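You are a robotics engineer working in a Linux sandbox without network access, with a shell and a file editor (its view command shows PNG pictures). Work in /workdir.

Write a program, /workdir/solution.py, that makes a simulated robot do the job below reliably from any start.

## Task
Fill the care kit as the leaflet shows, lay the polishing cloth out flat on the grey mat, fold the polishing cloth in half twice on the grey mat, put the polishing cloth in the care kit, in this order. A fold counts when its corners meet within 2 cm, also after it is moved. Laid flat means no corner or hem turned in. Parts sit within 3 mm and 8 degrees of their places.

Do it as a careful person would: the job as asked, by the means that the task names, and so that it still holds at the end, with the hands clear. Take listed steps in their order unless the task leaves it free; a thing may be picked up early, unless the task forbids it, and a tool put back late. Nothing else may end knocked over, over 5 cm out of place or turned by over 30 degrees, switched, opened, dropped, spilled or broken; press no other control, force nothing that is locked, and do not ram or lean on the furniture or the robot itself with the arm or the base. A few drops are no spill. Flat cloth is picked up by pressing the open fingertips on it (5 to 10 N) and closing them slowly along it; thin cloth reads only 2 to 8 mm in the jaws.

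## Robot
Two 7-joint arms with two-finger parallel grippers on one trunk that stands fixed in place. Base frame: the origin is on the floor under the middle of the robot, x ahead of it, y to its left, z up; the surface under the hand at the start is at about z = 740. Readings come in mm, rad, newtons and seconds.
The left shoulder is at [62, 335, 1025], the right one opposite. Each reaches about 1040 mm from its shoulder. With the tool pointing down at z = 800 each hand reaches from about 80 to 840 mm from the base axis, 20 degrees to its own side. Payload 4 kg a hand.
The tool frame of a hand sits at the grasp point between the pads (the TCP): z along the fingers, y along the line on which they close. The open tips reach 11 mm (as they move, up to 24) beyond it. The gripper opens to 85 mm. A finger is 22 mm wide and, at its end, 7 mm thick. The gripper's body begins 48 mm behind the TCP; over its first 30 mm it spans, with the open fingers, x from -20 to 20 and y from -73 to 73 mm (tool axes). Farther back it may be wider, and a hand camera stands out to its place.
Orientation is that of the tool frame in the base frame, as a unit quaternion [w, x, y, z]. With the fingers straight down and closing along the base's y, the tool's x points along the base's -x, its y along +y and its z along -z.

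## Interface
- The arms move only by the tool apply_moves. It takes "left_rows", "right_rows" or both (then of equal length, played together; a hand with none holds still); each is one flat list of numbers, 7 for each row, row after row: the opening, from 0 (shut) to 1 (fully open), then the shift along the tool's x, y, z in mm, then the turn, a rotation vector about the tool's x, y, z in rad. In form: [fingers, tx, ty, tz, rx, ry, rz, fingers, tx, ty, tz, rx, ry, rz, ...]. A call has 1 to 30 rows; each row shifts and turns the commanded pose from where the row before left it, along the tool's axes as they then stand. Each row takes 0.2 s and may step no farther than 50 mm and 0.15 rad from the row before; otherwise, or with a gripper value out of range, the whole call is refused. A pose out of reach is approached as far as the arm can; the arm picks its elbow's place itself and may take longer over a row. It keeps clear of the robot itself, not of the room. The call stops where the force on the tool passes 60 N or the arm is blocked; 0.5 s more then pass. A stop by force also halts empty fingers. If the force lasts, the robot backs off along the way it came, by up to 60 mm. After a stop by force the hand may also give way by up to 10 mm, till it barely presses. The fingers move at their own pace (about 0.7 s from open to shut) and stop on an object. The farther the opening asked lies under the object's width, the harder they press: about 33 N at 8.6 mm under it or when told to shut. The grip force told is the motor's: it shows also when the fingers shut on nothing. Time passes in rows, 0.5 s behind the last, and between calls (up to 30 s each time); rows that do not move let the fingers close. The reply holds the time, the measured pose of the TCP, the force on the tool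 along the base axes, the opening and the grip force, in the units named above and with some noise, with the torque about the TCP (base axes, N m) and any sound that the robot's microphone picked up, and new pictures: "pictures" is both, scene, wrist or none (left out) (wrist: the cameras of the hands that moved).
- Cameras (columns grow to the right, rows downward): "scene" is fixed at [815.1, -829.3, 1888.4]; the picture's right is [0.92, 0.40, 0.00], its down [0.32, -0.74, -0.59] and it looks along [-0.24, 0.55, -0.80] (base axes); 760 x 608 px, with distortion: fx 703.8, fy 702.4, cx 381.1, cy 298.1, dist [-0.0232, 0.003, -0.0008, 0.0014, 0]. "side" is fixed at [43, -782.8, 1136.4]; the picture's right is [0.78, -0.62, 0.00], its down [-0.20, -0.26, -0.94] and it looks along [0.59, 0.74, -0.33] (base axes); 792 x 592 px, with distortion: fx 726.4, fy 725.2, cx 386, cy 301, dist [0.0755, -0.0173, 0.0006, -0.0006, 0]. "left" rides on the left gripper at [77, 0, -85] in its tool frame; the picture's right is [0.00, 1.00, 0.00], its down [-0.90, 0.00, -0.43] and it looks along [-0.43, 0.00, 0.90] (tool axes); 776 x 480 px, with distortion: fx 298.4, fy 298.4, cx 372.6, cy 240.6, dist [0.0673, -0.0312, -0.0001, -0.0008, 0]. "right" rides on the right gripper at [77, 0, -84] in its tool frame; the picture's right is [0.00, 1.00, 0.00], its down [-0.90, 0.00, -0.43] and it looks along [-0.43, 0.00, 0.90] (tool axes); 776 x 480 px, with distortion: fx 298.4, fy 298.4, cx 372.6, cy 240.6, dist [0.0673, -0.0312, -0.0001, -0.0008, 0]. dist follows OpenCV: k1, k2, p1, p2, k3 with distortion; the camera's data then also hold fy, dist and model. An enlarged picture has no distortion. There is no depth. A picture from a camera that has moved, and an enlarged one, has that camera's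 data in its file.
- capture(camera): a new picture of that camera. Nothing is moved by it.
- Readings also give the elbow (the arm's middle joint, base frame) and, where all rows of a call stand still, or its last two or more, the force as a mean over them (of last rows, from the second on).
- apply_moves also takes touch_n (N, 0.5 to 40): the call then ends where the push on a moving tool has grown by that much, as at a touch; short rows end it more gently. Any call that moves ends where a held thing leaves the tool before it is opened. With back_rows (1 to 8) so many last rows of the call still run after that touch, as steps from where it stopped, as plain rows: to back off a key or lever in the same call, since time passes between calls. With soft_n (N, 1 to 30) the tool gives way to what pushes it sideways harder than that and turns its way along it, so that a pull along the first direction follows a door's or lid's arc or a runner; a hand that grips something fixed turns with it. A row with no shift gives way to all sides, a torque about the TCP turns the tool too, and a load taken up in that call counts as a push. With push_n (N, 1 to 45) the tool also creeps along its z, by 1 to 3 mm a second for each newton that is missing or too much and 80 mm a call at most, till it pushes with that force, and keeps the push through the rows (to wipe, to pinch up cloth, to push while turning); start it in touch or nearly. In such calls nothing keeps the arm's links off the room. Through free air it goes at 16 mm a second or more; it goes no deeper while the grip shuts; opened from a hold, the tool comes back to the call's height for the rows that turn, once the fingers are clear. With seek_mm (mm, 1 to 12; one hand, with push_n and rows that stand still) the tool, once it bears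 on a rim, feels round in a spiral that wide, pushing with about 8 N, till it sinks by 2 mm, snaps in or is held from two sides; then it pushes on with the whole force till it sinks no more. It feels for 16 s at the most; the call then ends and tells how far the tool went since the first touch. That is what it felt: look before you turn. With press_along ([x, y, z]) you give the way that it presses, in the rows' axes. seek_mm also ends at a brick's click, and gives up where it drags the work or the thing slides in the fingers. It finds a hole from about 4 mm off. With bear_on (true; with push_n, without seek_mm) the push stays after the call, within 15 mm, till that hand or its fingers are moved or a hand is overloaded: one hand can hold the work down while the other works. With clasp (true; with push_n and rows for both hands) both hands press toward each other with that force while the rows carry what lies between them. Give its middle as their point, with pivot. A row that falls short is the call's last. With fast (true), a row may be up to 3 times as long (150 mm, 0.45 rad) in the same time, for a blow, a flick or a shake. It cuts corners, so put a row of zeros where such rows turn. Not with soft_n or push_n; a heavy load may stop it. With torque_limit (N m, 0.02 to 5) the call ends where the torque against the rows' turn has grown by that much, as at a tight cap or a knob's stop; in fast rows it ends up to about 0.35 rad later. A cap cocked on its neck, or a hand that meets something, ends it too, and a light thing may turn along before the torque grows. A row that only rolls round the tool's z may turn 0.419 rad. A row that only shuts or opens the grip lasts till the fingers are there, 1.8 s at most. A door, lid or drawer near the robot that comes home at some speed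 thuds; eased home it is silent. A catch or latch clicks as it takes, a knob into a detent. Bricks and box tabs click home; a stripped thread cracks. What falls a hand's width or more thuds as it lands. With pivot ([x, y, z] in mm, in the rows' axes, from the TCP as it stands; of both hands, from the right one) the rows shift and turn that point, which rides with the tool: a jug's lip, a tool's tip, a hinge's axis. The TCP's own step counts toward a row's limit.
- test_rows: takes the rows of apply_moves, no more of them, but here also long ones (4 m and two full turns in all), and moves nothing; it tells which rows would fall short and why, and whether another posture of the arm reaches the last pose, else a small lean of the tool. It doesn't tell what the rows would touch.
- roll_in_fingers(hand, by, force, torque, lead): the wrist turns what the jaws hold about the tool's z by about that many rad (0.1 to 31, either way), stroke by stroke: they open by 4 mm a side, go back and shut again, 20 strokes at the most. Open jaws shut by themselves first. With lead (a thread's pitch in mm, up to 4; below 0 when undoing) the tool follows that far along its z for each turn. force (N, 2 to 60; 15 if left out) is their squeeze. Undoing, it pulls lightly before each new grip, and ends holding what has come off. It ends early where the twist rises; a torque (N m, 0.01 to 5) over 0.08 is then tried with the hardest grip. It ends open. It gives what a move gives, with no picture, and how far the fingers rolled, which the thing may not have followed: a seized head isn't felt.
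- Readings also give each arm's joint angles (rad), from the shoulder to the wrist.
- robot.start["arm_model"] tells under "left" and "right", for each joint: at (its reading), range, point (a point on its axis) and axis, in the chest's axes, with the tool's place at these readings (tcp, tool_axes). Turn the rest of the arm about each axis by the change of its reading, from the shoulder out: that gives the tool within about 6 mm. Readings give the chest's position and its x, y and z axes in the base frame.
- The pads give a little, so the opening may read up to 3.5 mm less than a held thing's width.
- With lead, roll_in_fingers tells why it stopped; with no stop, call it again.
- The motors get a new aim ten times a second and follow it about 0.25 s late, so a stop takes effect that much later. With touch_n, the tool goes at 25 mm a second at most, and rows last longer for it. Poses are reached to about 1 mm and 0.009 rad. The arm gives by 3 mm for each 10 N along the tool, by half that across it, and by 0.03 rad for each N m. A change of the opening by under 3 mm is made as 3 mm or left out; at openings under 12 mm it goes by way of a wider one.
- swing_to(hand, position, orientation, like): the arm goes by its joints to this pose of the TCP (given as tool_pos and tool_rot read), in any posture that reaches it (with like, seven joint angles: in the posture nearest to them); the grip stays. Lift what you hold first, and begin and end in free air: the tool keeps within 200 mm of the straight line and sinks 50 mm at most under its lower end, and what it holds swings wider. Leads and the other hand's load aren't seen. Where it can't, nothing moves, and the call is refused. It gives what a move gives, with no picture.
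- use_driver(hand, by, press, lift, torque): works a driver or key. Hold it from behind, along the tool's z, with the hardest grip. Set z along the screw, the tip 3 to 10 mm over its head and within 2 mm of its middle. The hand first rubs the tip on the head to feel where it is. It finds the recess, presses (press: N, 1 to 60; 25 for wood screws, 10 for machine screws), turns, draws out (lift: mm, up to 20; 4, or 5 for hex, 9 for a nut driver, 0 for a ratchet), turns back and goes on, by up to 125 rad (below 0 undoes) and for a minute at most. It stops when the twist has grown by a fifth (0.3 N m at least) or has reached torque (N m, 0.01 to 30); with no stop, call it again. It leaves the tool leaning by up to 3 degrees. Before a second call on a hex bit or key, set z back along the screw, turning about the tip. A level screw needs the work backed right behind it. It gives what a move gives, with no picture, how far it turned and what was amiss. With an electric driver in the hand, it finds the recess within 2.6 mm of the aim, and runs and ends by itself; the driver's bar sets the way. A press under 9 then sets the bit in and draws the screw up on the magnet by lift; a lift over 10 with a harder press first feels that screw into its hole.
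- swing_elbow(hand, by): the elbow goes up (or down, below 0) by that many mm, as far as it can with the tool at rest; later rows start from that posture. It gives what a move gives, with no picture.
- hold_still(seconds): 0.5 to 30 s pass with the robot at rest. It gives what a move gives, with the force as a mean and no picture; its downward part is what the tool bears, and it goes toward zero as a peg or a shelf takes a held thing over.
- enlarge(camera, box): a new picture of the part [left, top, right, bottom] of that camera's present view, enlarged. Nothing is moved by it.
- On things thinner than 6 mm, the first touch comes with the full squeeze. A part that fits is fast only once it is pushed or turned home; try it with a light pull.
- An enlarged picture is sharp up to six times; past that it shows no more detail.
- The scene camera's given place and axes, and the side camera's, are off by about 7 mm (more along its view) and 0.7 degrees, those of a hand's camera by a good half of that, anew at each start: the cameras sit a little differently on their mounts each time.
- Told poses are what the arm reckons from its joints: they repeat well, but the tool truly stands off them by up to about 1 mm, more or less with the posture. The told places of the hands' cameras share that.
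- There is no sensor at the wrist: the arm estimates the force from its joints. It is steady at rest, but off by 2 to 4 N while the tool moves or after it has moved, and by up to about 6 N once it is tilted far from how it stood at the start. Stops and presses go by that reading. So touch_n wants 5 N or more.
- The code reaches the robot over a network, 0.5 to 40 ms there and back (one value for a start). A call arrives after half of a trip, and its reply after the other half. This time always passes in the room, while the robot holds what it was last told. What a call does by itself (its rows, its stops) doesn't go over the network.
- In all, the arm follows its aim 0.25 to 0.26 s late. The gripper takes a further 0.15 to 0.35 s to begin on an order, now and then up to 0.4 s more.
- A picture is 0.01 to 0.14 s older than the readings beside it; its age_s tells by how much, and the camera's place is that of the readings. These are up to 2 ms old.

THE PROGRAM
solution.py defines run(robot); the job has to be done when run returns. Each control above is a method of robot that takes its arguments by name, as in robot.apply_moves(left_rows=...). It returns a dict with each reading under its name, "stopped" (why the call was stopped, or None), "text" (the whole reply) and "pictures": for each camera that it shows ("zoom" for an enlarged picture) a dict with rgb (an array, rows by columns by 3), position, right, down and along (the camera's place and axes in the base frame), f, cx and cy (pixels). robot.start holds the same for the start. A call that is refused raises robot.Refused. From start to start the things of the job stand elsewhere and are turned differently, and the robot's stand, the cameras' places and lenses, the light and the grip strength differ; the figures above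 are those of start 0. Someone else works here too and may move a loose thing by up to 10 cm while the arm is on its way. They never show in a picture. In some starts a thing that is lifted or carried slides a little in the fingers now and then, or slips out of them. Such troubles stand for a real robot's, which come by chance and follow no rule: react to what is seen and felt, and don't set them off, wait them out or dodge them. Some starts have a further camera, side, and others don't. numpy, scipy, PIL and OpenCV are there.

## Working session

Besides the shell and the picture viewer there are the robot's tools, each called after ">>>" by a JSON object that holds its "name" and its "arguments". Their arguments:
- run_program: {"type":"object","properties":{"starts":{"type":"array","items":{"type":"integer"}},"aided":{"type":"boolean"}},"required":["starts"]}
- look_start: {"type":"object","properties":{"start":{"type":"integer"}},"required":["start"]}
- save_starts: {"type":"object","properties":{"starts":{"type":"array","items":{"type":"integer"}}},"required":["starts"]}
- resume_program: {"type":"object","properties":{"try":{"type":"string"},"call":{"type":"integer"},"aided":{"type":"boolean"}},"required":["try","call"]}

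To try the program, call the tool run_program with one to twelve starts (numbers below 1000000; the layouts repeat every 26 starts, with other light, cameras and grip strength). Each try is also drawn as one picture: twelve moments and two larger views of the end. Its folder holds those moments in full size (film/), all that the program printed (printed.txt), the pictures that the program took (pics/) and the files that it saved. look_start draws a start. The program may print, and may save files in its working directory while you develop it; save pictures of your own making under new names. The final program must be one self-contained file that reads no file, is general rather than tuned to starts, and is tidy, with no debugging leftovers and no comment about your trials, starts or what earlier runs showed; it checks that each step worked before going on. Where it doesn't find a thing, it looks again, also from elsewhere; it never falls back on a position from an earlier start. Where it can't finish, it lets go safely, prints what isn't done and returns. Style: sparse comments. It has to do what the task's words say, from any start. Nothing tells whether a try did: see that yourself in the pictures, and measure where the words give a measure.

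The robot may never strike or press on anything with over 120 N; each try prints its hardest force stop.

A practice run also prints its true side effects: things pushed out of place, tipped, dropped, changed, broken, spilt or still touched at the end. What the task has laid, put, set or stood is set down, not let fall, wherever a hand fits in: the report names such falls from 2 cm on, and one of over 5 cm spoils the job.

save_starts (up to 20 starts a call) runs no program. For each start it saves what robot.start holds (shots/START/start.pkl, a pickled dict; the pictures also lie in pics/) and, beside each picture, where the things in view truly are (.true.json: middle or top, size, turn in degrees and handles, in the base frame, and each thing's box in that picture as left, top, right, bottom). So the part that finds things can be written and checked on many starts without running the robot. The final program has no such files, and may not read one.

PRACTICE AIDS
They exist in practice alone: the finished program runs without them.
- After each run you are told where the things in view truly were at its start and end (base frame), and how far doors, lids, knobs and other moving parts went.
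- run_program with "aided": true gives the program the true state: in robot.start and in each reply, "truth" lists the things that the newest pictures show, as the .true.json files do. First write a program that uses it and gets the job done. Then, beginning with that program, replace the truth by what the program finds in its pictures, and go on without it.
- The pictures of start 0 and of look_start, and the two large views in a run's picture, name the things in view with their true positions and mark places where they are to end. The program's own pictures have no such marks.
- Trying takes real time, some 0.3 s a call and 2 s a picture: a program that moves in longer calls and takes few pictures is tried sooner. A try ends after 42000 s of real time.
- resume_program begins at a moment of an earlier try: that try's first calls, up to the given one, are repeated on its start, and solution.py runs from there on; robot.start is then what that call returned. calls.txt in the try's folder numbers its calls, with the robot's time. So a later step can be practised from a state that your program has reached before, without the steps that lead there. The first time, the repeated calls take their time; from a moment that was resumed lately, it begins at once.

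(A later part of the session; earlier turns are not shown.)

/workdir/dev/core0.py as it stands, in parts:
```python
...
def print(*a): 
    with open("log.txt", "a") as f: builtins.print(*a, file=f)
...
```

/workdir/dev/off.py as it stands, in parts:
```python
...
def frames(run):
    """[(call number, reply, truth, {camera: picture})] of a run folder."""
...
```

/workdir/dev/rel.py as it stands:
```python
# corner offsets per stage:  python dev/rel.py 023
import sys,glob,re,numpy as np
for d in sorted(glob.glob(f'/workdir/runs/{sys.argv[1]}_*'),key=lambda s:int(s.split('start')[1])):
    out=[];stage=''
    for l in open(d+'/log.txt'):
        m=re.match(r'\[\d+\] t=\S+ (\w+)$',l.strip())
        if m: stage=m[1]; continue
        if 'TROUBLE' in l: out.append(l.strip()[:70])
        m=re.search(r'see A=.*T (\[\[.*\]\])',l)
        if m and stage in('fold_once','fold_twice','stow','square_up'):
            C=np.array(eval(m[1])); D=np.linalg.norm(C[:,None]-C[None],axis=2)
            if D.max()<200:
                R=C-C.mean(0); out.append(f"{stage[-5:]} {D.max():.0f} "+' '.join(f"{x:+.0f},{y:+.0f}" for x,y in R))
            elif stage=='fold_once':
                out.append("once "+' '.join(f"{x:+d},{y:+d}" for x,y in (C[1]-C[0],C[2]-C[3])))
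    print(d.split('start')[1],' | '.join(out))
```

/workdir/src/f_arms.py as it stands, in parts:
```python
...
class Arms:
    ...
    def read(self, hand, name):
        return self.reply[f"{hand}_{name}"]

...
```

>>> {"name": "run_program", "arguments": {"starts": [156,157,158,159,160,161,162,164,167,171,175,178], "aided": true}}

```text
start 156: the program ran to its end; ended at 112 s after 32 calls; force stops 0; side effects: none; picture: runs/024_start156/film.png
truly, at the start (base frame, mm): link tube middle [605.0, 358.0, 769.0], turned -48.0 degrees; cleaner bottle middle [671.0, 206.0, 776.0], turned 177.0 degrees; polish tin middle [589.0, 259.0, 754.0], turned 154.0 degrees; black loupe middle [766.0, 289.0, 757.0], turned -10.0 degrees; polishing cloth middle [627.0, -71.0, 748.0], its own corners [[506.0, -50.0, 741.0], [457.0, -130.0, 749.0], [724.0, -157.0, 741.0], [728.0, 84.0, 742.0]], 44% lying open; grey mat top [615.0, -60.0, 740.0], turned -90.0 degrees; care kit top [557.0, -382.0, 745.0], turned -90.0 degrees; care kit middle [595.0, -382.0, 753.0], turned -90.0 degrees
truly, at the end (base frame, mm): link tube middle [605.0, 358.0, 769.0], turned -48.0 degrees; cleaner bottle middle [671.0, 206.0, 776.0], turned 177.0 degrees; polish tin middle [589.0, 259.0, 754.0], turned 154.0 degrees; black loupe middle [766.0, 289.0, 757.0], turned -10.0 degrees; polishing cloth middle [703.0, -25.0, 742.0], its own corners [[544.0, 105.0, 741.0], [572.0, -186.0, 741.0], [831.0, -145.0, 744.0], [791.0, 86.0, 741.0]], 89% lying open; grey mat top [615.0, -60.0, 740.0], turned -90.0 degrees; care kit top [557.0, -382.0, 745.0], turned -90.0 degrees; care kit middle [595.0, -382.0, 753.0], turned -90.0 degrees

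start 157: the program ran to its end; ended at 171 s after 45 calls; force stops 0; side effects: none; picture: runs/024_start157/film.png
truly, at the start (base frame, mm): link tube middle [663.0, 289.0, 769.0], turned 45.0 degrees; cleaner bottle middle [741.0, 306.0, 776.0], turned 0.0 degrees; polish tin middle [769.0, 427.0, 754.0], turned 79.0 degrees; black loupe middle [667.0, 229.0, 757.0], turned 131.0 degrees; polishing cloth middle [710.0, -27.0, 748.0], its own corners [[600.0, 24.0, 741.0], [531.0, -37.0, 748.0], [783.0, -134.0, 741.0], [853.0, 94.0, 741.0]], 44% lying open; grey mat top [715.0, -10.0, 740.0], turned -90.0 degrees; care kit top [657.0, -332.0, 745.0], turned -90.0 degrees
truly, at the end (base frame, mm): link tube middle [663.0, 289.0, 769.0], turned 45.0 degrees; cleaner bottle middle [741.0, 306.0, 776.0], turned 0.0 degrees; polish tin middle [769.0, 427.0, 754.0], turned 79.0 degrees; black loupe middle [667.0, 229.0, 757.0], turned 131.0 degrees; polishing cloth middle [666.0, -354.0, 755.0], its own corners [[732.0, -295.0, 746.0], [713.0, -358.0, 745.0], [736.0, -300.0, 748.0], [675.0, -232.0, 748.0]], 31% lying open; grey mat top [715.0, -10.0, 740.0], turned -90.0 degrees; care kit top [657.0, -332.0, 745.0], turned -90.0 degrees; care kit middle [695.0, -332.0, 753.0], turned -90.0 degrees; steel clamp nut middle [578.0, -694.0, 755.0], turned -90.0 degrees; tool rest middle [645.0, -716.0, 765.0], turned -90.0 degrees; clamp board middle [612.0, -716.0, 753.0], turned -90.0 degrees; steel clamp nut middle [578.0, -738.0, 755.0], turned -90.0 degrees; brass bearing cap middle [718.0, -720.0, 752.0], turned -90.0 degrees

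start 158: the program ran to its end; ended at 161 s after 45 calls; force stops 0; side effects: none; picture: runs/024_start158/film.png
truly, at the start (base frame, mm): link tube middle [605.0, 343.0, 769.0], turned -121.0 degrees; cleaner bottle middle [523.0, 251.0, 776.0], turned -161.0 degrees; polish tin middle [660.0, 263.0, 754.0], turned 72.0 degrees; black loupe middle [743.0, 316.0, 757.0], turned -96.0 degrees; polishing cloth middle [665.0, 26.0, 748.0], its own corners [[545.0, 4.0, 741.0], [524.0, -85.0, 748.0], [785.0, -22.0, 741.0], [710.0, 206.0, 742.0]], 44% lying open; grey mat top [665.0, -10.0, 740.0], turned -90.0 degrees; care kit top [607.0, -332.0, 745.0], turned -90.0 degrees
truly, at the end (base frame, mm): link tube middle [605.0, 343.0, 769.0], turned -121.0 degrees; cleaner bottle middle [523.0, 251.0, 776.0], turned -161.0 degrees; polish tin middle [660.0, 263.0, 754.0], turned 72.0 degrees; black loupe middle [743.0, 316.0, 757.0], turned -96.0 degrees; polishing cloth middle [574.0, -362.0, 752.0], its own corners [[668.0, -315.0, 746.0], [642.0, -356.0, 746.0], [646.0, -293.0, 752.0], [661.0, -301.0, 746.0]], 27% lying open; grey mat top [665.0, -10.0, 740.0], turned -90.0 degrees; care kit top [607.0, -332.0, 745.0], turned -90.0 degrees; care kit middle [645.0, -332.0, 753.0], turned -90.0 degrees; steel clamp nut middle [528.0, -694.0, 755.0], turned -90.0 degrees; tool rest middle [595.0, -716.0, 765.0], turned -90.0 degrees; clamp board middle [562.0, -716.0, 753.0], turned -90.0 degrees; steel clamp nut middle [528.0, -738.0, 755.0], turned -90.0 degrees; brass bearing cap middle [668.0, -720.0, 752.0], turned -90.0 degrees

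start 159: the program ran to its end; ended at 177 s after 44 calls; force stops 0; side effects: none; picture: runs/024_start159/film.png
truly, at the start (base frame, mm): link tube middle [771.0, 270.0, 769.0], turned -60.0 degrees; cleaner bottle middle [721.0, 241.0, 776.0], turned 149.0 degrees; polish tin middle [671.0, 306.0, 754.0], turned 82.0 degrees; black loupe middle [607.0, 369.0, 757.0], turned 38.0 degrees; polishing cloth middle [703.0, 17.0, 748.0], its own corners [[582.0, 40.0, 741.0], [531.0, -36.0, 749.0], [797.0, -73.0, 741.0], [809.0, 169.0, 742.0]], 44% lying open; grey mat top [715.0, -10.0, 740.0], turned -90.0 degrees; care kit top [657.0, -332.0, 745.0], turned -90.0 degrees
truly, at the end (base frame, mm): link tube middle [771.0, 270.0, 769.0], turned -60.0 degrees; cleaner bottle middle [721.0, 241.0, 776.0], turned 149.0 degrees; polish tin middle [671.0, 306.0, 754.0], turned 82.0 degrees; black loupe middle [607.0, 369.0, 757.0], turned 38.0 degrees; polishing cloth middle [657.0, -337.0, 751.0], its own corners [[686.0, -223.0, 745.0], [735.0, -310.0, 746.0], [732.0, -287.0, 748.0], [674.0, -238.0, 759.0]], 33% lying open; grey mat top [715.0, -10.0, 740.0], turned -90.0 degrees; care kit top [657.0, -332.0, 745.0], turned -90.0 degrees; care kit middle [695.0, -332.0, 753.0], turned -90.0 degrees; steel clamp nut middle [578.0, -694.0, 755.0], turned -90.0 degrees; tool rest middle [645.0, -716.0, 765.0], turned -90.0 degrees; clamp board middle [612.0, -716.0, 753.0], turned -90.0 degrees; steel clamp nut middle [578.0, -738.0, 755.0], turned -90.0 degrees; brass bearing cap middle [718.0, -720.0, 752.0], turned -90.0 degrees

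start 160: the program ran to its end; ended at 179 s after 51 calls; force stops 0; side effects: none; picture: runs/024_start160/film.png
truly, at the start (base frame, mm): link tube middle [554.0, 398.0, 769.0], turned 162.0 degrees; cleaner bottle middle [542.0, 258.0, 776.0], turned -160.0 degrees; polish tin middle [718.0, 300.0, 754.0], turned -124.0 degrees; black loupe middle [609.0, 278.0, 757.0], turned -77.0 degrees; polishing cloth middle [602.0, 53.0, 748.0], its own corners [[488.0, 96.0, 741.0], [424.0, 30.0, 749.0], [683.0, -49.0, 741.0], [736.0, 184.0, 742.0]], 45% lying open; grey mat top [615.0, 40.0, 740.0], turned -90.0 degrees; care kit top [557.0, -282.0, 745.0], turned -90.0 degrees; care kit middle [595.0, -282.0, 753.0], turned -90.0 degrees; care kit leaflet middle [915.0, -130.0, 873.0], turned -79.0 degrees
truly, at the end (base frame, mm): link tube middle [554.0, 398.0, 769.0], turned 162.0 degrees; cleaner bottle middle [542.0, 258.0, 776.0], turned -160.0 degrees; polish tin middle [718.0, 300.0, 754.0], turned -124.0 degrees; black loupe middle [609.0, 278.0, 757.0], turned -77.0 degrees; polishing cloth middle [536.0, -312.0, 756.0], its own corners [[475.0, -295.0, 745.0], [489.0, -379.0, 745.0], [546.0, -332.0, 748.0], [500.0, -281.0, 746.0]], 28% lying open; grey mat top [615.0, 40.0, 740.0], turned -90.0 degrees; care kit top [557.0, -282.0, 745.0], turned -90.0 degrees; care kit middle [595.0, -282.0, 753.0], turned -90.0 degrees; steel clamp nut middle [478.0, -644.0, 755.0], turned -90.0 degrees; tool rest middle [545.0, -666.0, 765.0], turned -90.0 degrees; clamp board middle [512.0, -666.0, 753.0], turned -90.0 degrees; steel clamp nut middle [478.0, -688.0, 755.0], turned -90.0 degrees; brass bearing cap middle [618.0,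 -670.0, 752.0], turned -90.0 degrees

start 161: the program ran to its end; ended at 187 s after 50 calls; force stops 0; side effects: none; picture: runs/024_start161/film.png
truly, at the start (base frame, mm): link tube middle [484.0, 324.0, 769.0], turned -56.0 degrees; cleaner bottle middle [427.0, 252.0, 776.0], turned -24.0 degrees; polish tin middle [663.0, 263.0, 754.0], turned -157.0 degrees; black loupe middle [620.0, 413.0, 757.0], turned 21.0 degrees; polishing cloth middle [605.0, 38.0, 748.0], its own corners [[484.0, 50.0, 741.0], [439.0, -30.0, 748.0], [709.0, -43.0, 741.0], [699.0, 199.0, 742.0]], 44% lying open; grey mat top [615.0, 40.0, 740.0], turned -90.0 degrees; care kit top [557.0, -282.0, 745.0], turned -90.0 degrees; care kit middle [595.0, -282.0, 753.0], turned -90.0 degrees; care kit leaflet middle [895.0, -40.0, 873.0], turned -83.0 degrees
truly, at the end (base frame, mm): link tube middle [484.0, 324.0, 769.0], turned -56.0 degrees; cleaner bottle middle [427.0, 252.0, 776.0], turned -24.0 degrees; polish tin middle [663.0, 263.0, 754.0], turned -157.0 degrees; black loupe middle [620.0, 413.0, 757.0], turned 21.0 degrees; polishing cloth middle [551.0, -287.0, 752.0], its own corners [[600.0, -179.0, 746.0], [645.0, -273.0, 750.0], [633.0, -245.0, 746.0], [584.0, -183.0, 747.0]], 30% lying open; grey mat top [615.0, 40.0, 740.0], turned -90.0 degrees; care kit top [557.0, -282.0, 745.0], turned -90.0 degrees; care kit middle [595.0, -282.0, 753.0], turned -90.0 degrees; steel clamp nut middle [478.0, -644.0, 755.0], turned -90.0 degrees; tool rest middle [545.0, -666.0, 765.0], turned -90.0 degrees; clamp board middle [512.0, -666.0, 753.0], turned -90.0 degrees; steel clamp nut middle [478.0, -688.0, 755.0], turned -90.0 degrees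; brass bearing cap middle [618.0, -670.0, 752.0], turned -90.0 degrees

start 162: the program ran to its end; ended at 180 s after 47 calls; force stops 0; side effects: none; picture: runs/024_start162/film.png
truly, at the start (base frame, mm): link tube middle [772.0, 351.0, 769.0], turned 83.0 degrees; cleaner bottle middle [702.0, 399.0, 776.0], turned -2.0 degrees; polish tin middle [556.0, 254.0, 754.0], turned -10.0 degrees; black loupe middle [458.0, 287.0, 757.0], turned -9.0 degrees; polishing cloth middle [657.0, 15.0, 747.0], its own corners [[539.0, -15.0, 741.0], [522.0, -104.0, 745.0], [780.0, -25.0, 741.0], [693.0, 198.0, 741.0]], 44% lying open; grey mat top [615.0, -10.0, 740.0], turned -90.0 degrees; care kit top [557.0, -332.0, 745.0], turned -90.0 degrees; care kit middle [595.0, -332.0, 753.0], turned -90.0 degrees; care kit leaflet middle [911.0, -109.0, 873.0], turned -96.0 degrees
truly, at the end (base frame, mm): link tube middle [772.0, 351.0, 769.0], turned 83.0 degrees; cleaner bottle middle [702.0, 399.0, 776.0], turned -2.0 degrees; polish tin middle [556.0, 254.0, 754.0], turned -10.0 degrees; black loupe middle [458.0, 287.0, 757.0], turned -9.0 degrees; polishing cloth middle [496.0, -403.0, 773.0], its own corners [[511.0, -423.0, 746.0], [478.0, -461.0, 752.0], [504.0, -364.0, 745.0], [500.0, -352.0, 746.0]], 15% lying open; grey mat top [615.0, -10.0, 740.0], turned -90.0 degrees; care kit top [557.0, -332.0, 745.0], turned -90.0 degrees; care kit middle [595.0, -332.0, 753.0], turned -90.0 degrees; steel clamp nut middle [478.0, -694.0, 755.0], turned -90.0 degrees; tool rest middle [545.0, -716.0, 765.0], turned -90.0 degrees; clamp board middle [512.0, -716.0, 753.0], turned -90.0 degrees; steel clamp nut middle [478.0, -738.0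, 755.0], turned -90.0 degrees; brass bearing cap middle [618.0, -720.0, 752.0], turned -90.0 degrees

start 164: the program ran to its end; ended at 62 s after 19 calls; force stops 0; side effects: none; picture: runs/024_start164/film.png
truly, at the start (base frame, mm): link tube middle [545.0, 432.0, 769.0], turned 167.0 degrees; cleaner bottle middle [523.0, 307.0, 776.0], turned 12.0 degrees; polish tin middle [677.0, 376.0, 754.0], turned -81.0 degrees; black loupe middle [703.0, 288.0, 757.0], turned 141.0 degrees; polishing cloth middle [634.0, 41.0, 747.0], its own corners [[513.0, 56.0, 741.0], [465.0, -18.0, 743.0], [734.0, -42.0, 741.0], [734.0, 198.0, 742.0]], 44% lying open; grey mat top [665.0, 40.0, 740.0], turned -90.0 degrees; care kit top [607.0, -282.0, 745.0], turned -90.0 degrees; care kit middle [645.0, -282.0, 753.0], turned -90.0 degrees
truly, at the end (base frame, mm): link tube middle [545.0, 432.0, 769.0], turned 167.0 degrees; cleaner bottle middle [523.0, 307.0, 776.0], turned 12.0 degrees; polish tin middle [677.0, 376.0, 754.0], turned -81.0 degrees; black loupe middle [703.0, 288.0, 757.0], turned 141.0 degrees; polishing cloth middle [667.0, 40.0, 744.0], its own corners [[532.0, 184.0, 741.0], [540.0, -108.0, 741.0], [808.0, -90.0, 743.0], [812.0, 127.0, 742.0]], 85% lying open; grey mat top [665.0, 40.0, 740.0], turned -90.0 degrees; care kit top [607.0, -282.0, 745.0], turned -90.0 degrees; care kit middle [645.0, -282.0, 753.0], turned -90.0 degrees; care kit leaflet middle [921.0, 1.0, 873.0], turned -92.0 degrees

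start 167: the program ran to its end; ended at 173 s after 50 calls; force stops 0; side effects: none; picture: runs/024_start167/film.png
truly, at the start (base frame, mm): link tube middle [680.0, 305.0, 769.0], turned 121.0 degrees; cleaner bottle middle [550.0, 344.0, 776.0], turned -97.0 degrees; polish tin middle [574.0, 265.0, 754.0], turned -179.0 degrees; black loupe middle [710.0, 255.0, 757.0], turned -129.0 degrees; polishing cloth middle [709.0, 42.0, 748.0], its own corners [[589.0, 17.0, 741.0], [571.0, -70.0, 742.0], [826.0, -7.0, 741.0], [750.0, 224.0, 742.0]], 44% lying open; grey mat top [665.0, 40.0, 740.0], turned -90.0 degrees; care kit top [607.0, -282.0, 745.0], turned -90.0 degrees; care kit middle [645.0, -282.0, 753.0], turned -90.0 degrees
truly, at the end (base frame, mm): link tube middle [680.0, 305.0, 769.0], turned 121.0 degrees; cleaner bottle middle [550.0, 344.0, 776.0], turned -97.0 degrees; polish tin middle [574.0, 265.0, 754.0], turned -179.0 degrees; black loupe middle [710.0, 255.0, 757.0], turned -129.0 degrees; polishing cloth middle [601.0, -282.0, 750.0], its own corners [[683.0, -203.0, 746.0], [647.0, -253.0, 746.0], [627.0, -191.0, 747.0], [668.0, -206.0, 747.0]], 27% lying open; grey mat top [665.0, 40.0, 740.0], turned -90.0 degrees; care kit top [607.0, -282.0, 745.0], turned -90.0 degrees; care kit middle [645.0, -282.0, 753.0], turned -90.0 degrees; steel clamp nut middle [528.0, -644.0, 755.0], turned -90.0 degrees; tool rest middle [595.0, -666.0, 765.0], turned -90.0 degrees; clamp board middle [562.0, -666.0, 753.0], turned -90.0 degrees; steel clamp nut middle [528.0, -688.0, 755.0], turned -90.0 degrees; brass bearing cap middle [668.0, -670.0, 752.0], turned -90.0 degrees

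start 171: the program ran to its end; ended at 63 s after 17 calls; force stops 0; side effects: none; picture: runs/024_start171/film.png
truly, at the start (base frame, mm): link tube middle [622.0, 295.0, 769.0], turned -102.0 degrees; cleaner bottle middle [617.0, 244.0, 776.0], turned 176.0 degrees; polish tin middle [752.0, 318.0, 754.0], turned -35.0 degrees; black loupe middle [493.0, 286.0, 757.0], turned -165.0 degrees; polishing cloth middle [561.0, 19.0, 748.0], its own corners [[441.0, 35.0, 741.0], [395.0, -40.0, 742.0], [659.0, -67.0, 741.0], [658.0, 176.0, 742.0]], 45% lying open; grey mat top [565.0, -10.0, 740.0], turned -90.0 degrees; care kit top [507.0, -332.0, 745.0], turned -90.0 degrees; care kit middle [545.0, -332.0, 753.0], turned -90.0 degrees; care kit leaflet middle [867.0, 12.0, 873.0], turned -76.0 degrees
truly, at the end (base frame, mm): link tube middle [622.0, 295.0, 769.0], turned -102.0 degrees; cleaner bottle middle [617.0, 244.0, 776.0], turned 176.0 degrees; polish tin middle [752.0, 318.0, 754.0], turned -35.0 degrees; black loupe middle [493.0, 286.0, 757.0], turned -165.0 degrees; polishing cloth middle [574.0, -6.0, 744.0], its own corners [[446.0, 140.0, 741.0], [448.0, -150.0, 741.0], [711.0, -138.0, 742.0], [702.0, 59.0, 746.0]], 81% lying open; grey mat top [565.0, -10.0, 740.0], turned -90.0 degrees; care kit top [507.0, -332.0, 745.0], turned -90.0 degrees; care kit middle [545.0, -332.0, 753.0], turned -90.0 degrees; care kit leaflet middle [867.0, 12.0, 873.0], turned -76.0 degrees

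start 175: the program ran to its end; ended at 69 s after 21 calls; force stops 0; side effects: none; picture: runs/024_start175/film.png
truly, at the start (base frame, mm): link tube middle [679.0, 487.0, 769.0], turned -84.0 degrees; cleaner bottle middle [479.0, 480.0, 776.0], turned 174.0 degrees; polish tin middle [703.0, 408.0, 754.0], turned 132.0 degrees; black loupe middle [498.0, 306.0, 757.0], turned 138.0 degrees; polishing cloth middle [687.0, 155.0, 747.0], its own corners [[565.0, 168.0, 741.0], [521.0, 91.0, 744.0], [788.0, 74.0, 741.0], [782.0, 315.0, 742.0]], 44% lying open; grey mat top [665.0, 90.0, 740.0], turned -90.0 degrees; care kit top [607.0, -232.0, 745.0], turned -90.0 degrees; care kit middle [645.0, -232.0, 753.0], turned -90.0 degrees
truly, at the end (base frame, mm): link tube middle [679.0, 487.0, 769.0], turned -84.0 degrees; cleaner bottle middle [479.0, 480.0, 776.0], turned 174.0 degrees; polish tin middle [703.0, 408.0, 754.0], turned 132.0 degrees; black loupe middle [498.0, 306.0, 757.0], turned 138.0 degrees; polishing cloth middle [647.0, 95.0, 751.0], its own corners [[614.0, 10.0, 741.0], [501.0, -22.0, 745.0], [720.0, 19.0, 741.0], [810.0, 181.0, 743.0]], 45% lying open; grey mat top [665.0, 90.0, 740.0], turned -90.0 degrees; care kit top [607.0, -232.0, 745.0], turned -90.0 degrees; care kit middle [645.0, -232.0, 753.0], turned -90.0 degrees; care kit leaflet middle [953.0, 16.0, 873.0], turned -93.0 degrees

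start 178: the program ran to its end; ended at 191 s after 51 calls; force stops 0; side effects: none; picture: runs/024_start178/film.png
truly, at the start (base frame, mm): link tube middle [545.0, 220.0, 769.0], turned -13.0 degrees; cleaner bottle middle [485.0, 217.0, 776.0], turned -133.0 degrees; polish tin middle [779.0, 361.0, 754.0], turned 42.0 degrees; black loupe middle [630.0, 278.0, 757.0], turned 17.0 degrees; polishing cloth middle [634.0, 23.0, 748.0], its own corners [[516.0, 57.0, 741.0], [458.0, -13.0, 748.0], [721.0, -75.0, 741.0], [754.0, 164.0, 741.0]], 44% lying open; grey mat top [665.0, -10.0, 740.0], turned -90.0 degrees; care kit top [607.0, -332.0, 745.0], turned -90.0 degrees; care kit middle [645.0, -332.0, 753.0], turned -90.0 degrees
truly, at the end (base frame, mm): link tube middle [545.0, 220.0, 769.0], turned -13.0 degrees; cleaner bottle middle [485.0, 217.0, 776.0], turned -133.0 degrees; polish tin middle [779.0, 361.0, 754.0], turned 42.0 degrees; black loupe middle [630.0, 278.0, 757.0], turned 17.0 degrees; polishing cloth middle [607.0, -348.0, 751.0], its own corners [[605.0, -223.0, 746.0], [663.0, -366.0, 745.0], [695.0, -311.0, 747.0], [656.0, -261.0, 746.0]], 32% lying open; grey mat top [665.0, -10.0, 740.0], turned -90.0 degrees; care kit top [607.0, -332.0, 745.0], turned -90.0 degrees; care kit middle [645.0, -332.0, 753.0], turned -90.0 degrees; steel clamp nut middle [528.0, -694.0, 755.0], turned -90.0 degrees; tool rest middle [595.0, -716.0, 765.0], turned -90.0 degrees; clamp board middle [562.0, -716.0, 753.0], turned -90.0 degrees; steel clamp nut middle [528.0, -738.0, 755.0], turned -90.0 degrees; brass bearing cap middle [668.0, -720.0, 752.0], turned -90.0 degrees
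```

```bash
cd /workdir; python dev/rel.py 024; for s in 157 158 160 161; do echo == $s; cut -c1-200 runs/024_start$s/log.txt | grep -v "^cal" | sed 's/, /,/g' | sed -n '/fold_once/,$p' | grep -v swing; done; grep -h swing runs/024_start15[78]/log.txt
```

```text
156 TROUBLE Trouble('the cloth would not lie flat')
157 once +0,+3 +2,+3 | twice 117 +4,+40 +16,-56 +2,-38 -22,+54 | stow 132 +18,+1 -1,-62 +22,-4 -39,+64
158 once +4,+5 +3,+22 | twice 21 +2,-2 -4,-9 -4,+12 +6,-1 | stow 63 +14,+1 -12,-40 -8,+23 +7,+15
159 once -2,+1 -1,-1 | twice 100 -25,+29 +29,-48 +10,-24 -14,+42 | stow 100 -21,+42 +28,-46 +25,-22 -33,+26
160 once -2,+2 +0,+6 | twice 137 -50,+24 +34,-52 +28,-50 -12,+77 | re_up 136 -47,+20 +35,-50 +27,-46 -15,+76 | stow 99 -28,+27 -14,-57 +44,-10 -2,+41
161 once +5,+3 +4,+9 | twice 114 -2,+46 +16,-62 +2,-33 -16,+48 | re_up 111 -4,+44 +17,-59 +4,-33 -17,+47 | stow 109 -16,+41 +30,-53 +18,-25 -32,+37
162 once -2,+3 +1,+10 | twice 46 +4,-12 +2,-26 -8,+18 +1,+20 | re_up 35 +4,-12 -4,-18 -5,+15 +4,+16 | stow 111 +13,-23 -20,-61 +6,+36 +2,+48
164 TROUBLE Trouble('the cloth would not lie flat')
167 once +6,+2 +4,+21 | twice 40 +12,+0 +1,-20 -12,+18 -1,+2 | re_up 26 +13,-3 -7,-10 -7,+14 +2,-1 | stow 65 +27,+10 -9,-40 -29,+22 +12,+7
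171 TROUBLE Trouble('the cloth would not lie flat')
175 TROUBLE Trouble('the cloth would not lie flat')
178 once +2,+3 +4,-5 | twice 145 -62,+54 +33,-56 +25,-36 +3,+38 | re_up 139 -59,+51 +33,-53 +23,-35 +2,+36 | stow 154 -50,+67 +8,-76 +40,-21 +1,+29
== 157
[21] t=78.0 fold_once
   pinch 42 l=2.4/4 r=2.4/4
  [27] see A=0.489 L=[301,148,298,145] tips=[87,99,95,95] T [[563,-110],[563,-107],[844,-2],[842,-5]] open=0.51 top=752 max=301
[27] t=107.5 fold_twice
   pinch 42 l=2.9/8 r=2.9/3
   overhang [149,150] true far up/low [134,147] near up/low [128,149]
    hang l=2.4/6 r=2.9/3 ten -1.5 [[632,-30,741],[665,-66,755],[687,-35,753],[702,11,741]]
  [36] see A=0.308 L=[151,146,136,189] tips=[100,97,93,87,108] T [[724,116],[737,21],[723,38],[698,131]] open=0.32 top=768 max=117
   excess [582,-22,51] [-14,-49]
[36] t=143.1 stow
   pinch 60 l=6.7/11 r=6.4/14
    plough l=6.7/11 r=6.4/14 ten -0.7 [[729,120,741],[746,22,741],[731,42,743],[698,135,744]]
    hang l=6.4/10 r=3.2/6 ten -1.5 [[654,86,741],[658,-9,741],[668,78,769],[688,137,829]]
  [45] see A=0.310 L=[101,152,135,221] tips=[106,94,91] T [[732,-295],[713,-358],[736,-300],[675,-232]] open=0.31 top=777 max=132
== 158
[20] t=74.3 fold_once
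   pinch 30 l=2.0/4 r=2.9/3
  [27] see A=0.488 L=[299,148,295,155] tips=[91,107,92,95] T [[510,-115],[514,-110],[796,-3],[793,-25]] open=0.51 top=751 max=307
[27] t=104.8 fold_twice
   pinch 50 l=4.3/21 r=3.2/21
   overhang [135,128] true far up/low [130,129] near up/low [118,128]
    hang l=2.3/20 r=3.2/21 ten 0.5 [[593,-59,753],[586,-61,764],[611,-44,745],[600,-60,749]]
  [36] see A=0.254 L=[153,146,150,150] tips=[107,96,108,97] T [[687,31],[680,24],[681,45],[690,32]] open=0.27 top=767 max=21
   excess [536,-27,45] [6,3]
[36] t=134.5 stow
   pinch 60 l=2.0/21 r=4.3/6
    plough l=2.0/21 r=4.3/6 ten -1.0 [[686,28,741],[679,21,740],[679,36,747],[688,24,742]]
    hang l=2.0/21 r=4.1/4 ten -0.8 [[626,42,748],[604,24,740],[648,50,777],[636,50,758]]
  [45] see A=0.267 L=[154,149,145,149] tips=[104,100,94] T [[668,-315],[642,-356],[646,-293],[661,-301]] open=0.27 top=775 max=63
== 160
[22] t=71.8 fold_once
   pinch 42 l=6.9/14 r=3.6/3
  [28] see A=0.485 L=[301,147,298,141] tips=[89,107,94,91] T [[462,-109],[460,-107],[741,-4],[741,-10]] open=0.51 top=752 max=299
[28] t=99.9 fold_twice
   pinch 42 l=2.1/27 r=2.7/5
   overhang [147,139] true far up/low [127,144] near up/low [129,139]
    hang l=2.1/27 r=2.7/4 ten 1.4 [[500,10,741],[545,-65,756],[582,-45,756],[609,57,741]]
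  [38] see A=0.304 L=[146,147,137,189] tips=[102,90,101,115,118] T [[608,101],[691,25],[686,27],[645,154]] open=0.32 top=765 max=137
[38] t=137.1 square_up
   excess [541,-24,48] [-11,-79]
    along l=85.2/0 r=12.0/0 ten -0.7 [[607,97,741],[690,26,742],[683,26,743],[644,151,745]]
  [42] see A=0.299 L=[144,148,136,189] tips=[116,99,92,99,115] T [[608,99],[690,28],[682,33],[640,154]] open=0.32 top=765 max=136
   excess [541,-24,50] [-13,-83]
[42] t=151.9 stow
   pinch 60 l=3.9/5 r=8.4/14
    plough l=3.9/5 r=8.4/14 ten 0.5 [[619,101,741],[696,22,742],[686,26,743],[646,153,753]]
    hang l=3.6/4 r=8.4/14 ten 0.3 [[598,127,828],[615,58,741],[613,59,753],[648,156,836]]
  [51] see A=0.290 L=[148,114,174,160] tips=[101,107,118,106] T [[475,-295],[489,-379],[546,-332],[500,-281]] open=0.28 top=784 max=99
== 161
[21] t=75.0 fold_once
   pinch 42 l=6.5/24 r=2.0/43
  [27] see A=0.477 L=[301,148,301,134] tips=[91,107,85,81] T [[462,-107],[467,-104],[746,1],[742,-8]] open=0.51 top=751 max=304
[27] t=103.0 fold_twice
   pinch 42 l=3.2/6 r=1.6/43
   overhang [145,148] true far up/low [133,142] near up/low [130,150]
    hang l=2.0/43 r=1.6/43 ten 0.8 [[533,-29,741],[550,-64,760],[586,-29,751],[604,1,741]]
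  [37] see A=0.303 L=[145,143,132,192] tips=[100,115,93,93,109] T [[676,121],[694,13],[681,42],[663,123]] open=0.33 top=766 max=114
[37] t=144.8 square_up
   excess [536,-25,45] [0,-74]
    along l=85.1/0 r=12.4/0 ten -0.3 [[675,117,741],[694,13,741],[680,43,742],[663,120,742]]
  [41] see A=0.303 L=[145,143,133,191] tips=[99,120,92,91,109] T [[671,123],[692,20],[679,46],[658,126]] open=0.33 top=766 max=111
   excess [535,-26,47] [-1,-72]
[41] t=159.6 stow
   pinch 60 l=2.3/43 r=4.3/13
    plough l=2.3/43 r=4.3/13 ten 0.8 [[680,120,741],[701,17,741],[686,49,742],[663,125,742]]
    hang l=2.3/43 r=4.0/12 ten 1.0 [[623,144,805],[619,27,741],[617,75,771],[637,137,821]]
  [50] see A=0.291 L=[118,154,126,215] tips=[110,105,105,89,108] T [[600,-179],[645,-273],[633,-245],[584,-183]] open=0.3 top=776 max=109
   swing l True 10.2s [-0.7  0.4 -1.2  1.5  0.4  1.5  2.6] [-0.6  0.2 -1.   1.8  0.5  0.8 -0.6]
   swing r True 9.8s [-0.2  0.3 -0.8  1.5  0.2  1.4  2.5] [-0.6  0.2 -1.   1.8  0.5  0.8 -0.6]
   swing r True 4.9s [ 1.   0.5  0.9  1.6 -0.4  0.9 -0.1] [-0.   0.5 -0.8  1.5  0.7  1.  -0.9]
   swing l True 10.2s [-0.2  0.5 -0.7  1.5  0.3  1.3  2.6] [-0.6  0.2 -1.   1.8  0.5  0.8 -0.6]
   swing r True 9.7s [ 0.2  0.4 -0.4  1.4  0.2  1.4  2.5] [-0.6  0.2 -1.   1.8  0.5  0.8 -0.6]
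   swing l True 7.5s [ 1.4  0.7  1.4  1.7  2.4 -1.  -3. ] [ 0.   0.5 -0.8  1.6  0.7  1.  -1. ]
   swing r True 4.8s [ 1.1  0.4  0.8  1.7 -0.2  0.8 -0.2] [-0.   0.4 -0.8  1.7  0.7  0.9 -1. ]
```

```bash
cd /workdir; for s in 156 164 171 175; do echo == $s; cut -c1-200 runs/024_start$s/log.txt | grep -v "^cal" | sed 's/, /,/g' | grep -v swing; done; python - <<'E'
exec(open('/workdir/dev/off.py').read())
for s in (157,158,160,167): print(s,[(k,[os.path.basename(p['file']) for p in r['pictures'].values()]) for k,r,T in frames(f'024_start{s}') if k>20])
E
```

```text
== 156
{'shift': 3.5} {'width': 42}
[5] t=28.9 flatten
  [6] see A=0.415 L=[342,57,293,152] tips=[83,119,81,85,100] T [[506,-50],[457,-130],[724,-157],[728,84]] open=0.44 top=772 max=345
[6] t=32.2 spread
   pinch 38 l=6.7/11 r=6.3/11
  [19] see A=0.853 L=[284,288,290,235] tips=[83,101,63,99] T [[482,86],[473,-207],[768,-187],[744,23]] open=0.9 top=762 max=395
[19] t=63.5 tug
  [21] see A=0.885 L=[292,286,289,244] tips=[84,104,70,97] T [[486,88],[477,-205],[771,-202],[749,23]] open=0.93 top=758 max=407
[21] t=71.2 tug
  [23] see A=0.877 L=[285,285,291,243] tips=[82,103,72,99] T [[492,90],[495,-201],[790,-174],[756,42]] open=0.92 top=758 max=398
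[23] t=78.8 tug
  [25] see A=0.874 L=[281,286,284,249] tips=[83,97,76,96] T [[502,102],[516,-188],[801,-155],[764,61]] open=0.92 top=758 max=394
[25] t=86.8 tug
  [27] see A=0.839 L=[284,285,264,254] tips=[83,106,75,95] T [[513,118],[536,-172],[821,-130],[775,81]] open=0.91 top=757 max=395
[27] t=94.8 tug
  [29] see A=0.833 L=[274,289,252,260] tips=[82,96,74,96] T [[525,109],[549,-183],[832,-134],[775,80]] open=0.94 top=755 max=392
[29] t=102.9 tug
  [31] see A=0.777 L=[250,287,230,289] tips=[82,96,114,95] T [[544,105],[572,-186],[831,-145],[791,86]] open=0.89 top=761 max=381
TROUBLE Trouble('the cloth would not lie flat')
[31] t=110.8 trouble | l p=[509.4,53.0,999.8] F=[-1.8,2.4,-1.5] w=85.1 gf=0.0 | r p=[510.3,-176.7,999.6] F=[-1.4,1.3,-0.9] w=85.1 gf=0.1
== 164
{'shift': 0} {'width': 50,'bare': 9}
[5] t=25.2 flatten
  [6] see A=0.420 L=[342,56,299,145] tips=[119,85,85,94,89] T [[513,56],[465,-18],[734,-42],[734,198]] open=0.44 top=767 max=345
[6] t=28.3 spread
   pinch 38 l=5.6/25 r=2.3/4
  [18] see A=0.813 L=[275,288,267,248] tips=[83,102,88,97] T [[532,184],[540,-108],[808,-90],[812,127]] open=0.85 top=766 max=389
TROUBLE Trouble('the cloth would not lie flat')
[18] t=60.4 trouble | l p=[545.1,155.6,1000.2] F=[1.2,-0.1,2.6] w=85.2 gf=0.1 | r p=[545.1,-74.6,1000.3] F=[-0.9,-1.2,-1.3] w=85.2 gf=0.0
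== 171
{'shift': 0} {'width': 42,'bare': 9}
[5] t=25.7 flatten
  [6] see A=0.422 L=[338,58,296,142] tips=[115,85,86,98,94] T [[441,35],[395,-40],[659,-67],[658,176]] open=0.45 top=772 max=340
[6] t=28.8 spread
   pinch 38 l=6.5/13 r=1.6/41
  [16] see A=0.787 L=[271,284,261,231] tips=[89,102,92,96] T [[446,140],[448,-150],[711,-138],[702,59]] open=0.81 top=766 max=384
TROUBLE Trouble('the cloth would not lie flat')
[16] t=62.3 trouble | l p=[509.6,105.3,999.9] F=[0.5,-0.6,0.4] w=84.8 gf=0.0 | r p=[510.2,-124.4,1000.4] F=[-1.6,0.7,0.0] w=85.2 gf=0.1
== 175
{'shift': 3.5,'width': 30} {'width': 50}
[5] t=25.4 flatten
  [6] see A=0.421 L=[341,56,294,156] tips=[75,116,84,110,87,98] T [[565,168],[521,91],[788,74],[782,315]] open=0.44 top=770 max=344
[6] t=28.4 spread
   pinch 38 l=7.3/12 r=7.3/13
    <13> stopped in row 3 (right hand): the held thing left the tool; the commanded pose is now the measured one
[13] t=48.5 put_down
  [20] see A=0.423 L=[303,119,368,37] tips=[89,103,77,85,124] T [[614,10],[501,-22],[720,19],[810,181]] open=0.45 top=781 max=370
TROUBLE Trouble('the cloth would not lie flat')
[20] t=68.2 trouble | l p=[542.6,203.8,999.8] F=[-0.1,-2.5,1.2] w=85.1 gf=0.0 | r p=[543.7,-26.0,1000.6] F=[-0.7,2.0,-0.2] w=85.1 gf=0.0
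157 [(21, ['031_right.png', '031_left.png']), (27, ['040_right.png', '040_left.png']), (30, ['045_right.png']), (35, ['051_right.png', '051_left.png']), (39, ['057_right.png', '057_left.png']), (45, ['065_right.png'])]
158 [(26, ['039_right.png', '039_left.png']), (30, ['046_right.png']), (35, ['052_right.png', '052_left.png']), (39, ['058_right.png', '058_left.png']), (45, ['066_right.png'])]
160 [(22, ['031_right.png', '031_left.png']), (28, ['040_right.png', '040_left.png']), (31, ['045_right.png']), (36, ['051_right.png', '051_left.png']), (42, ['060_right.png', '060_left.png']), (45, ['064_right.png', '064_left.png']), (51, ['072_right.png'])]
167 [(21, ['031_right.png', '031_left.png']), (27, ['040_right.png', '040_left.png']), (30, ['045_right.png']), (35, ['051_right.png', '051_left.png']), (41, ['060_right.png', '060_left.png']), (44, ['065_right.png', '065_left.png']), (50, ['072_right.png'])]
```

```bash
cd /workdir; cat dev/mont.py; python - <<'E'
import cv2,numpy as np
ims=[]
for s,f in ((157,'045'),(158,'046'),(160,'045'),(167,'045')):
    im=cv2.imread(f'runs/024_start{s}/pics/{f}_right.png')[140:440,170:570]; ims.append(cv2.resize(im,None,fx=1.6,fy=1.6,interpolation=cv2.INTER_CUBIC))
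cv2.imwrite('view/a.png',np.vstack([np.hstack(ims[:2]),np.hstack(ims[2:])]))
E
python dev/top.py b.png 4 024_start156:18,20,30 024_start164:17 024_start171:16 024_start157:27 024_start158:26 024_start160:28
```

```text
import sys, cv2, numpy as np
def mont(ims, cols, scale=1.0, labels=None):
    out=[]
    h=max(i.shape[0] for i in ims); w=max(i.shape[1] for i in ims)
    for k,i in enumerate(ims):
        c=np.zeros((h,w,3),np.uint8); c[:i.shape[0],:i.shape[1]]=i if i.ndim==3 else i[...,None]
        c=cv2.resize(c,None,fx=scale,fy=scale,interpolation=cv2.INTER_AREA if scale<1 else cv2.INTER_CUBIC)
        if labels: cv2.putText(c,str(labels[k]),(5,20),0,0.6,(0,0,255),2)
        out.append(c)
    while len(out)%cols: out.append(np.zeros_like(out[0]))
    return np.vstack([np.hstack(out[i:i+cols]) for i in range(0,len(out),cols)])
if __name__=='__main__':
    o=sys.argv[1]; cols=int(sys.argv[2]); sc=float(sys.argv[3]); fs=sys.argv[4:]
    cv2.imwrite(o,mont([cv2.imread(f) for f in fs],cols,sc,[f.replace('pics/','').replace('.png','')[-22:] for f in fs]))
```

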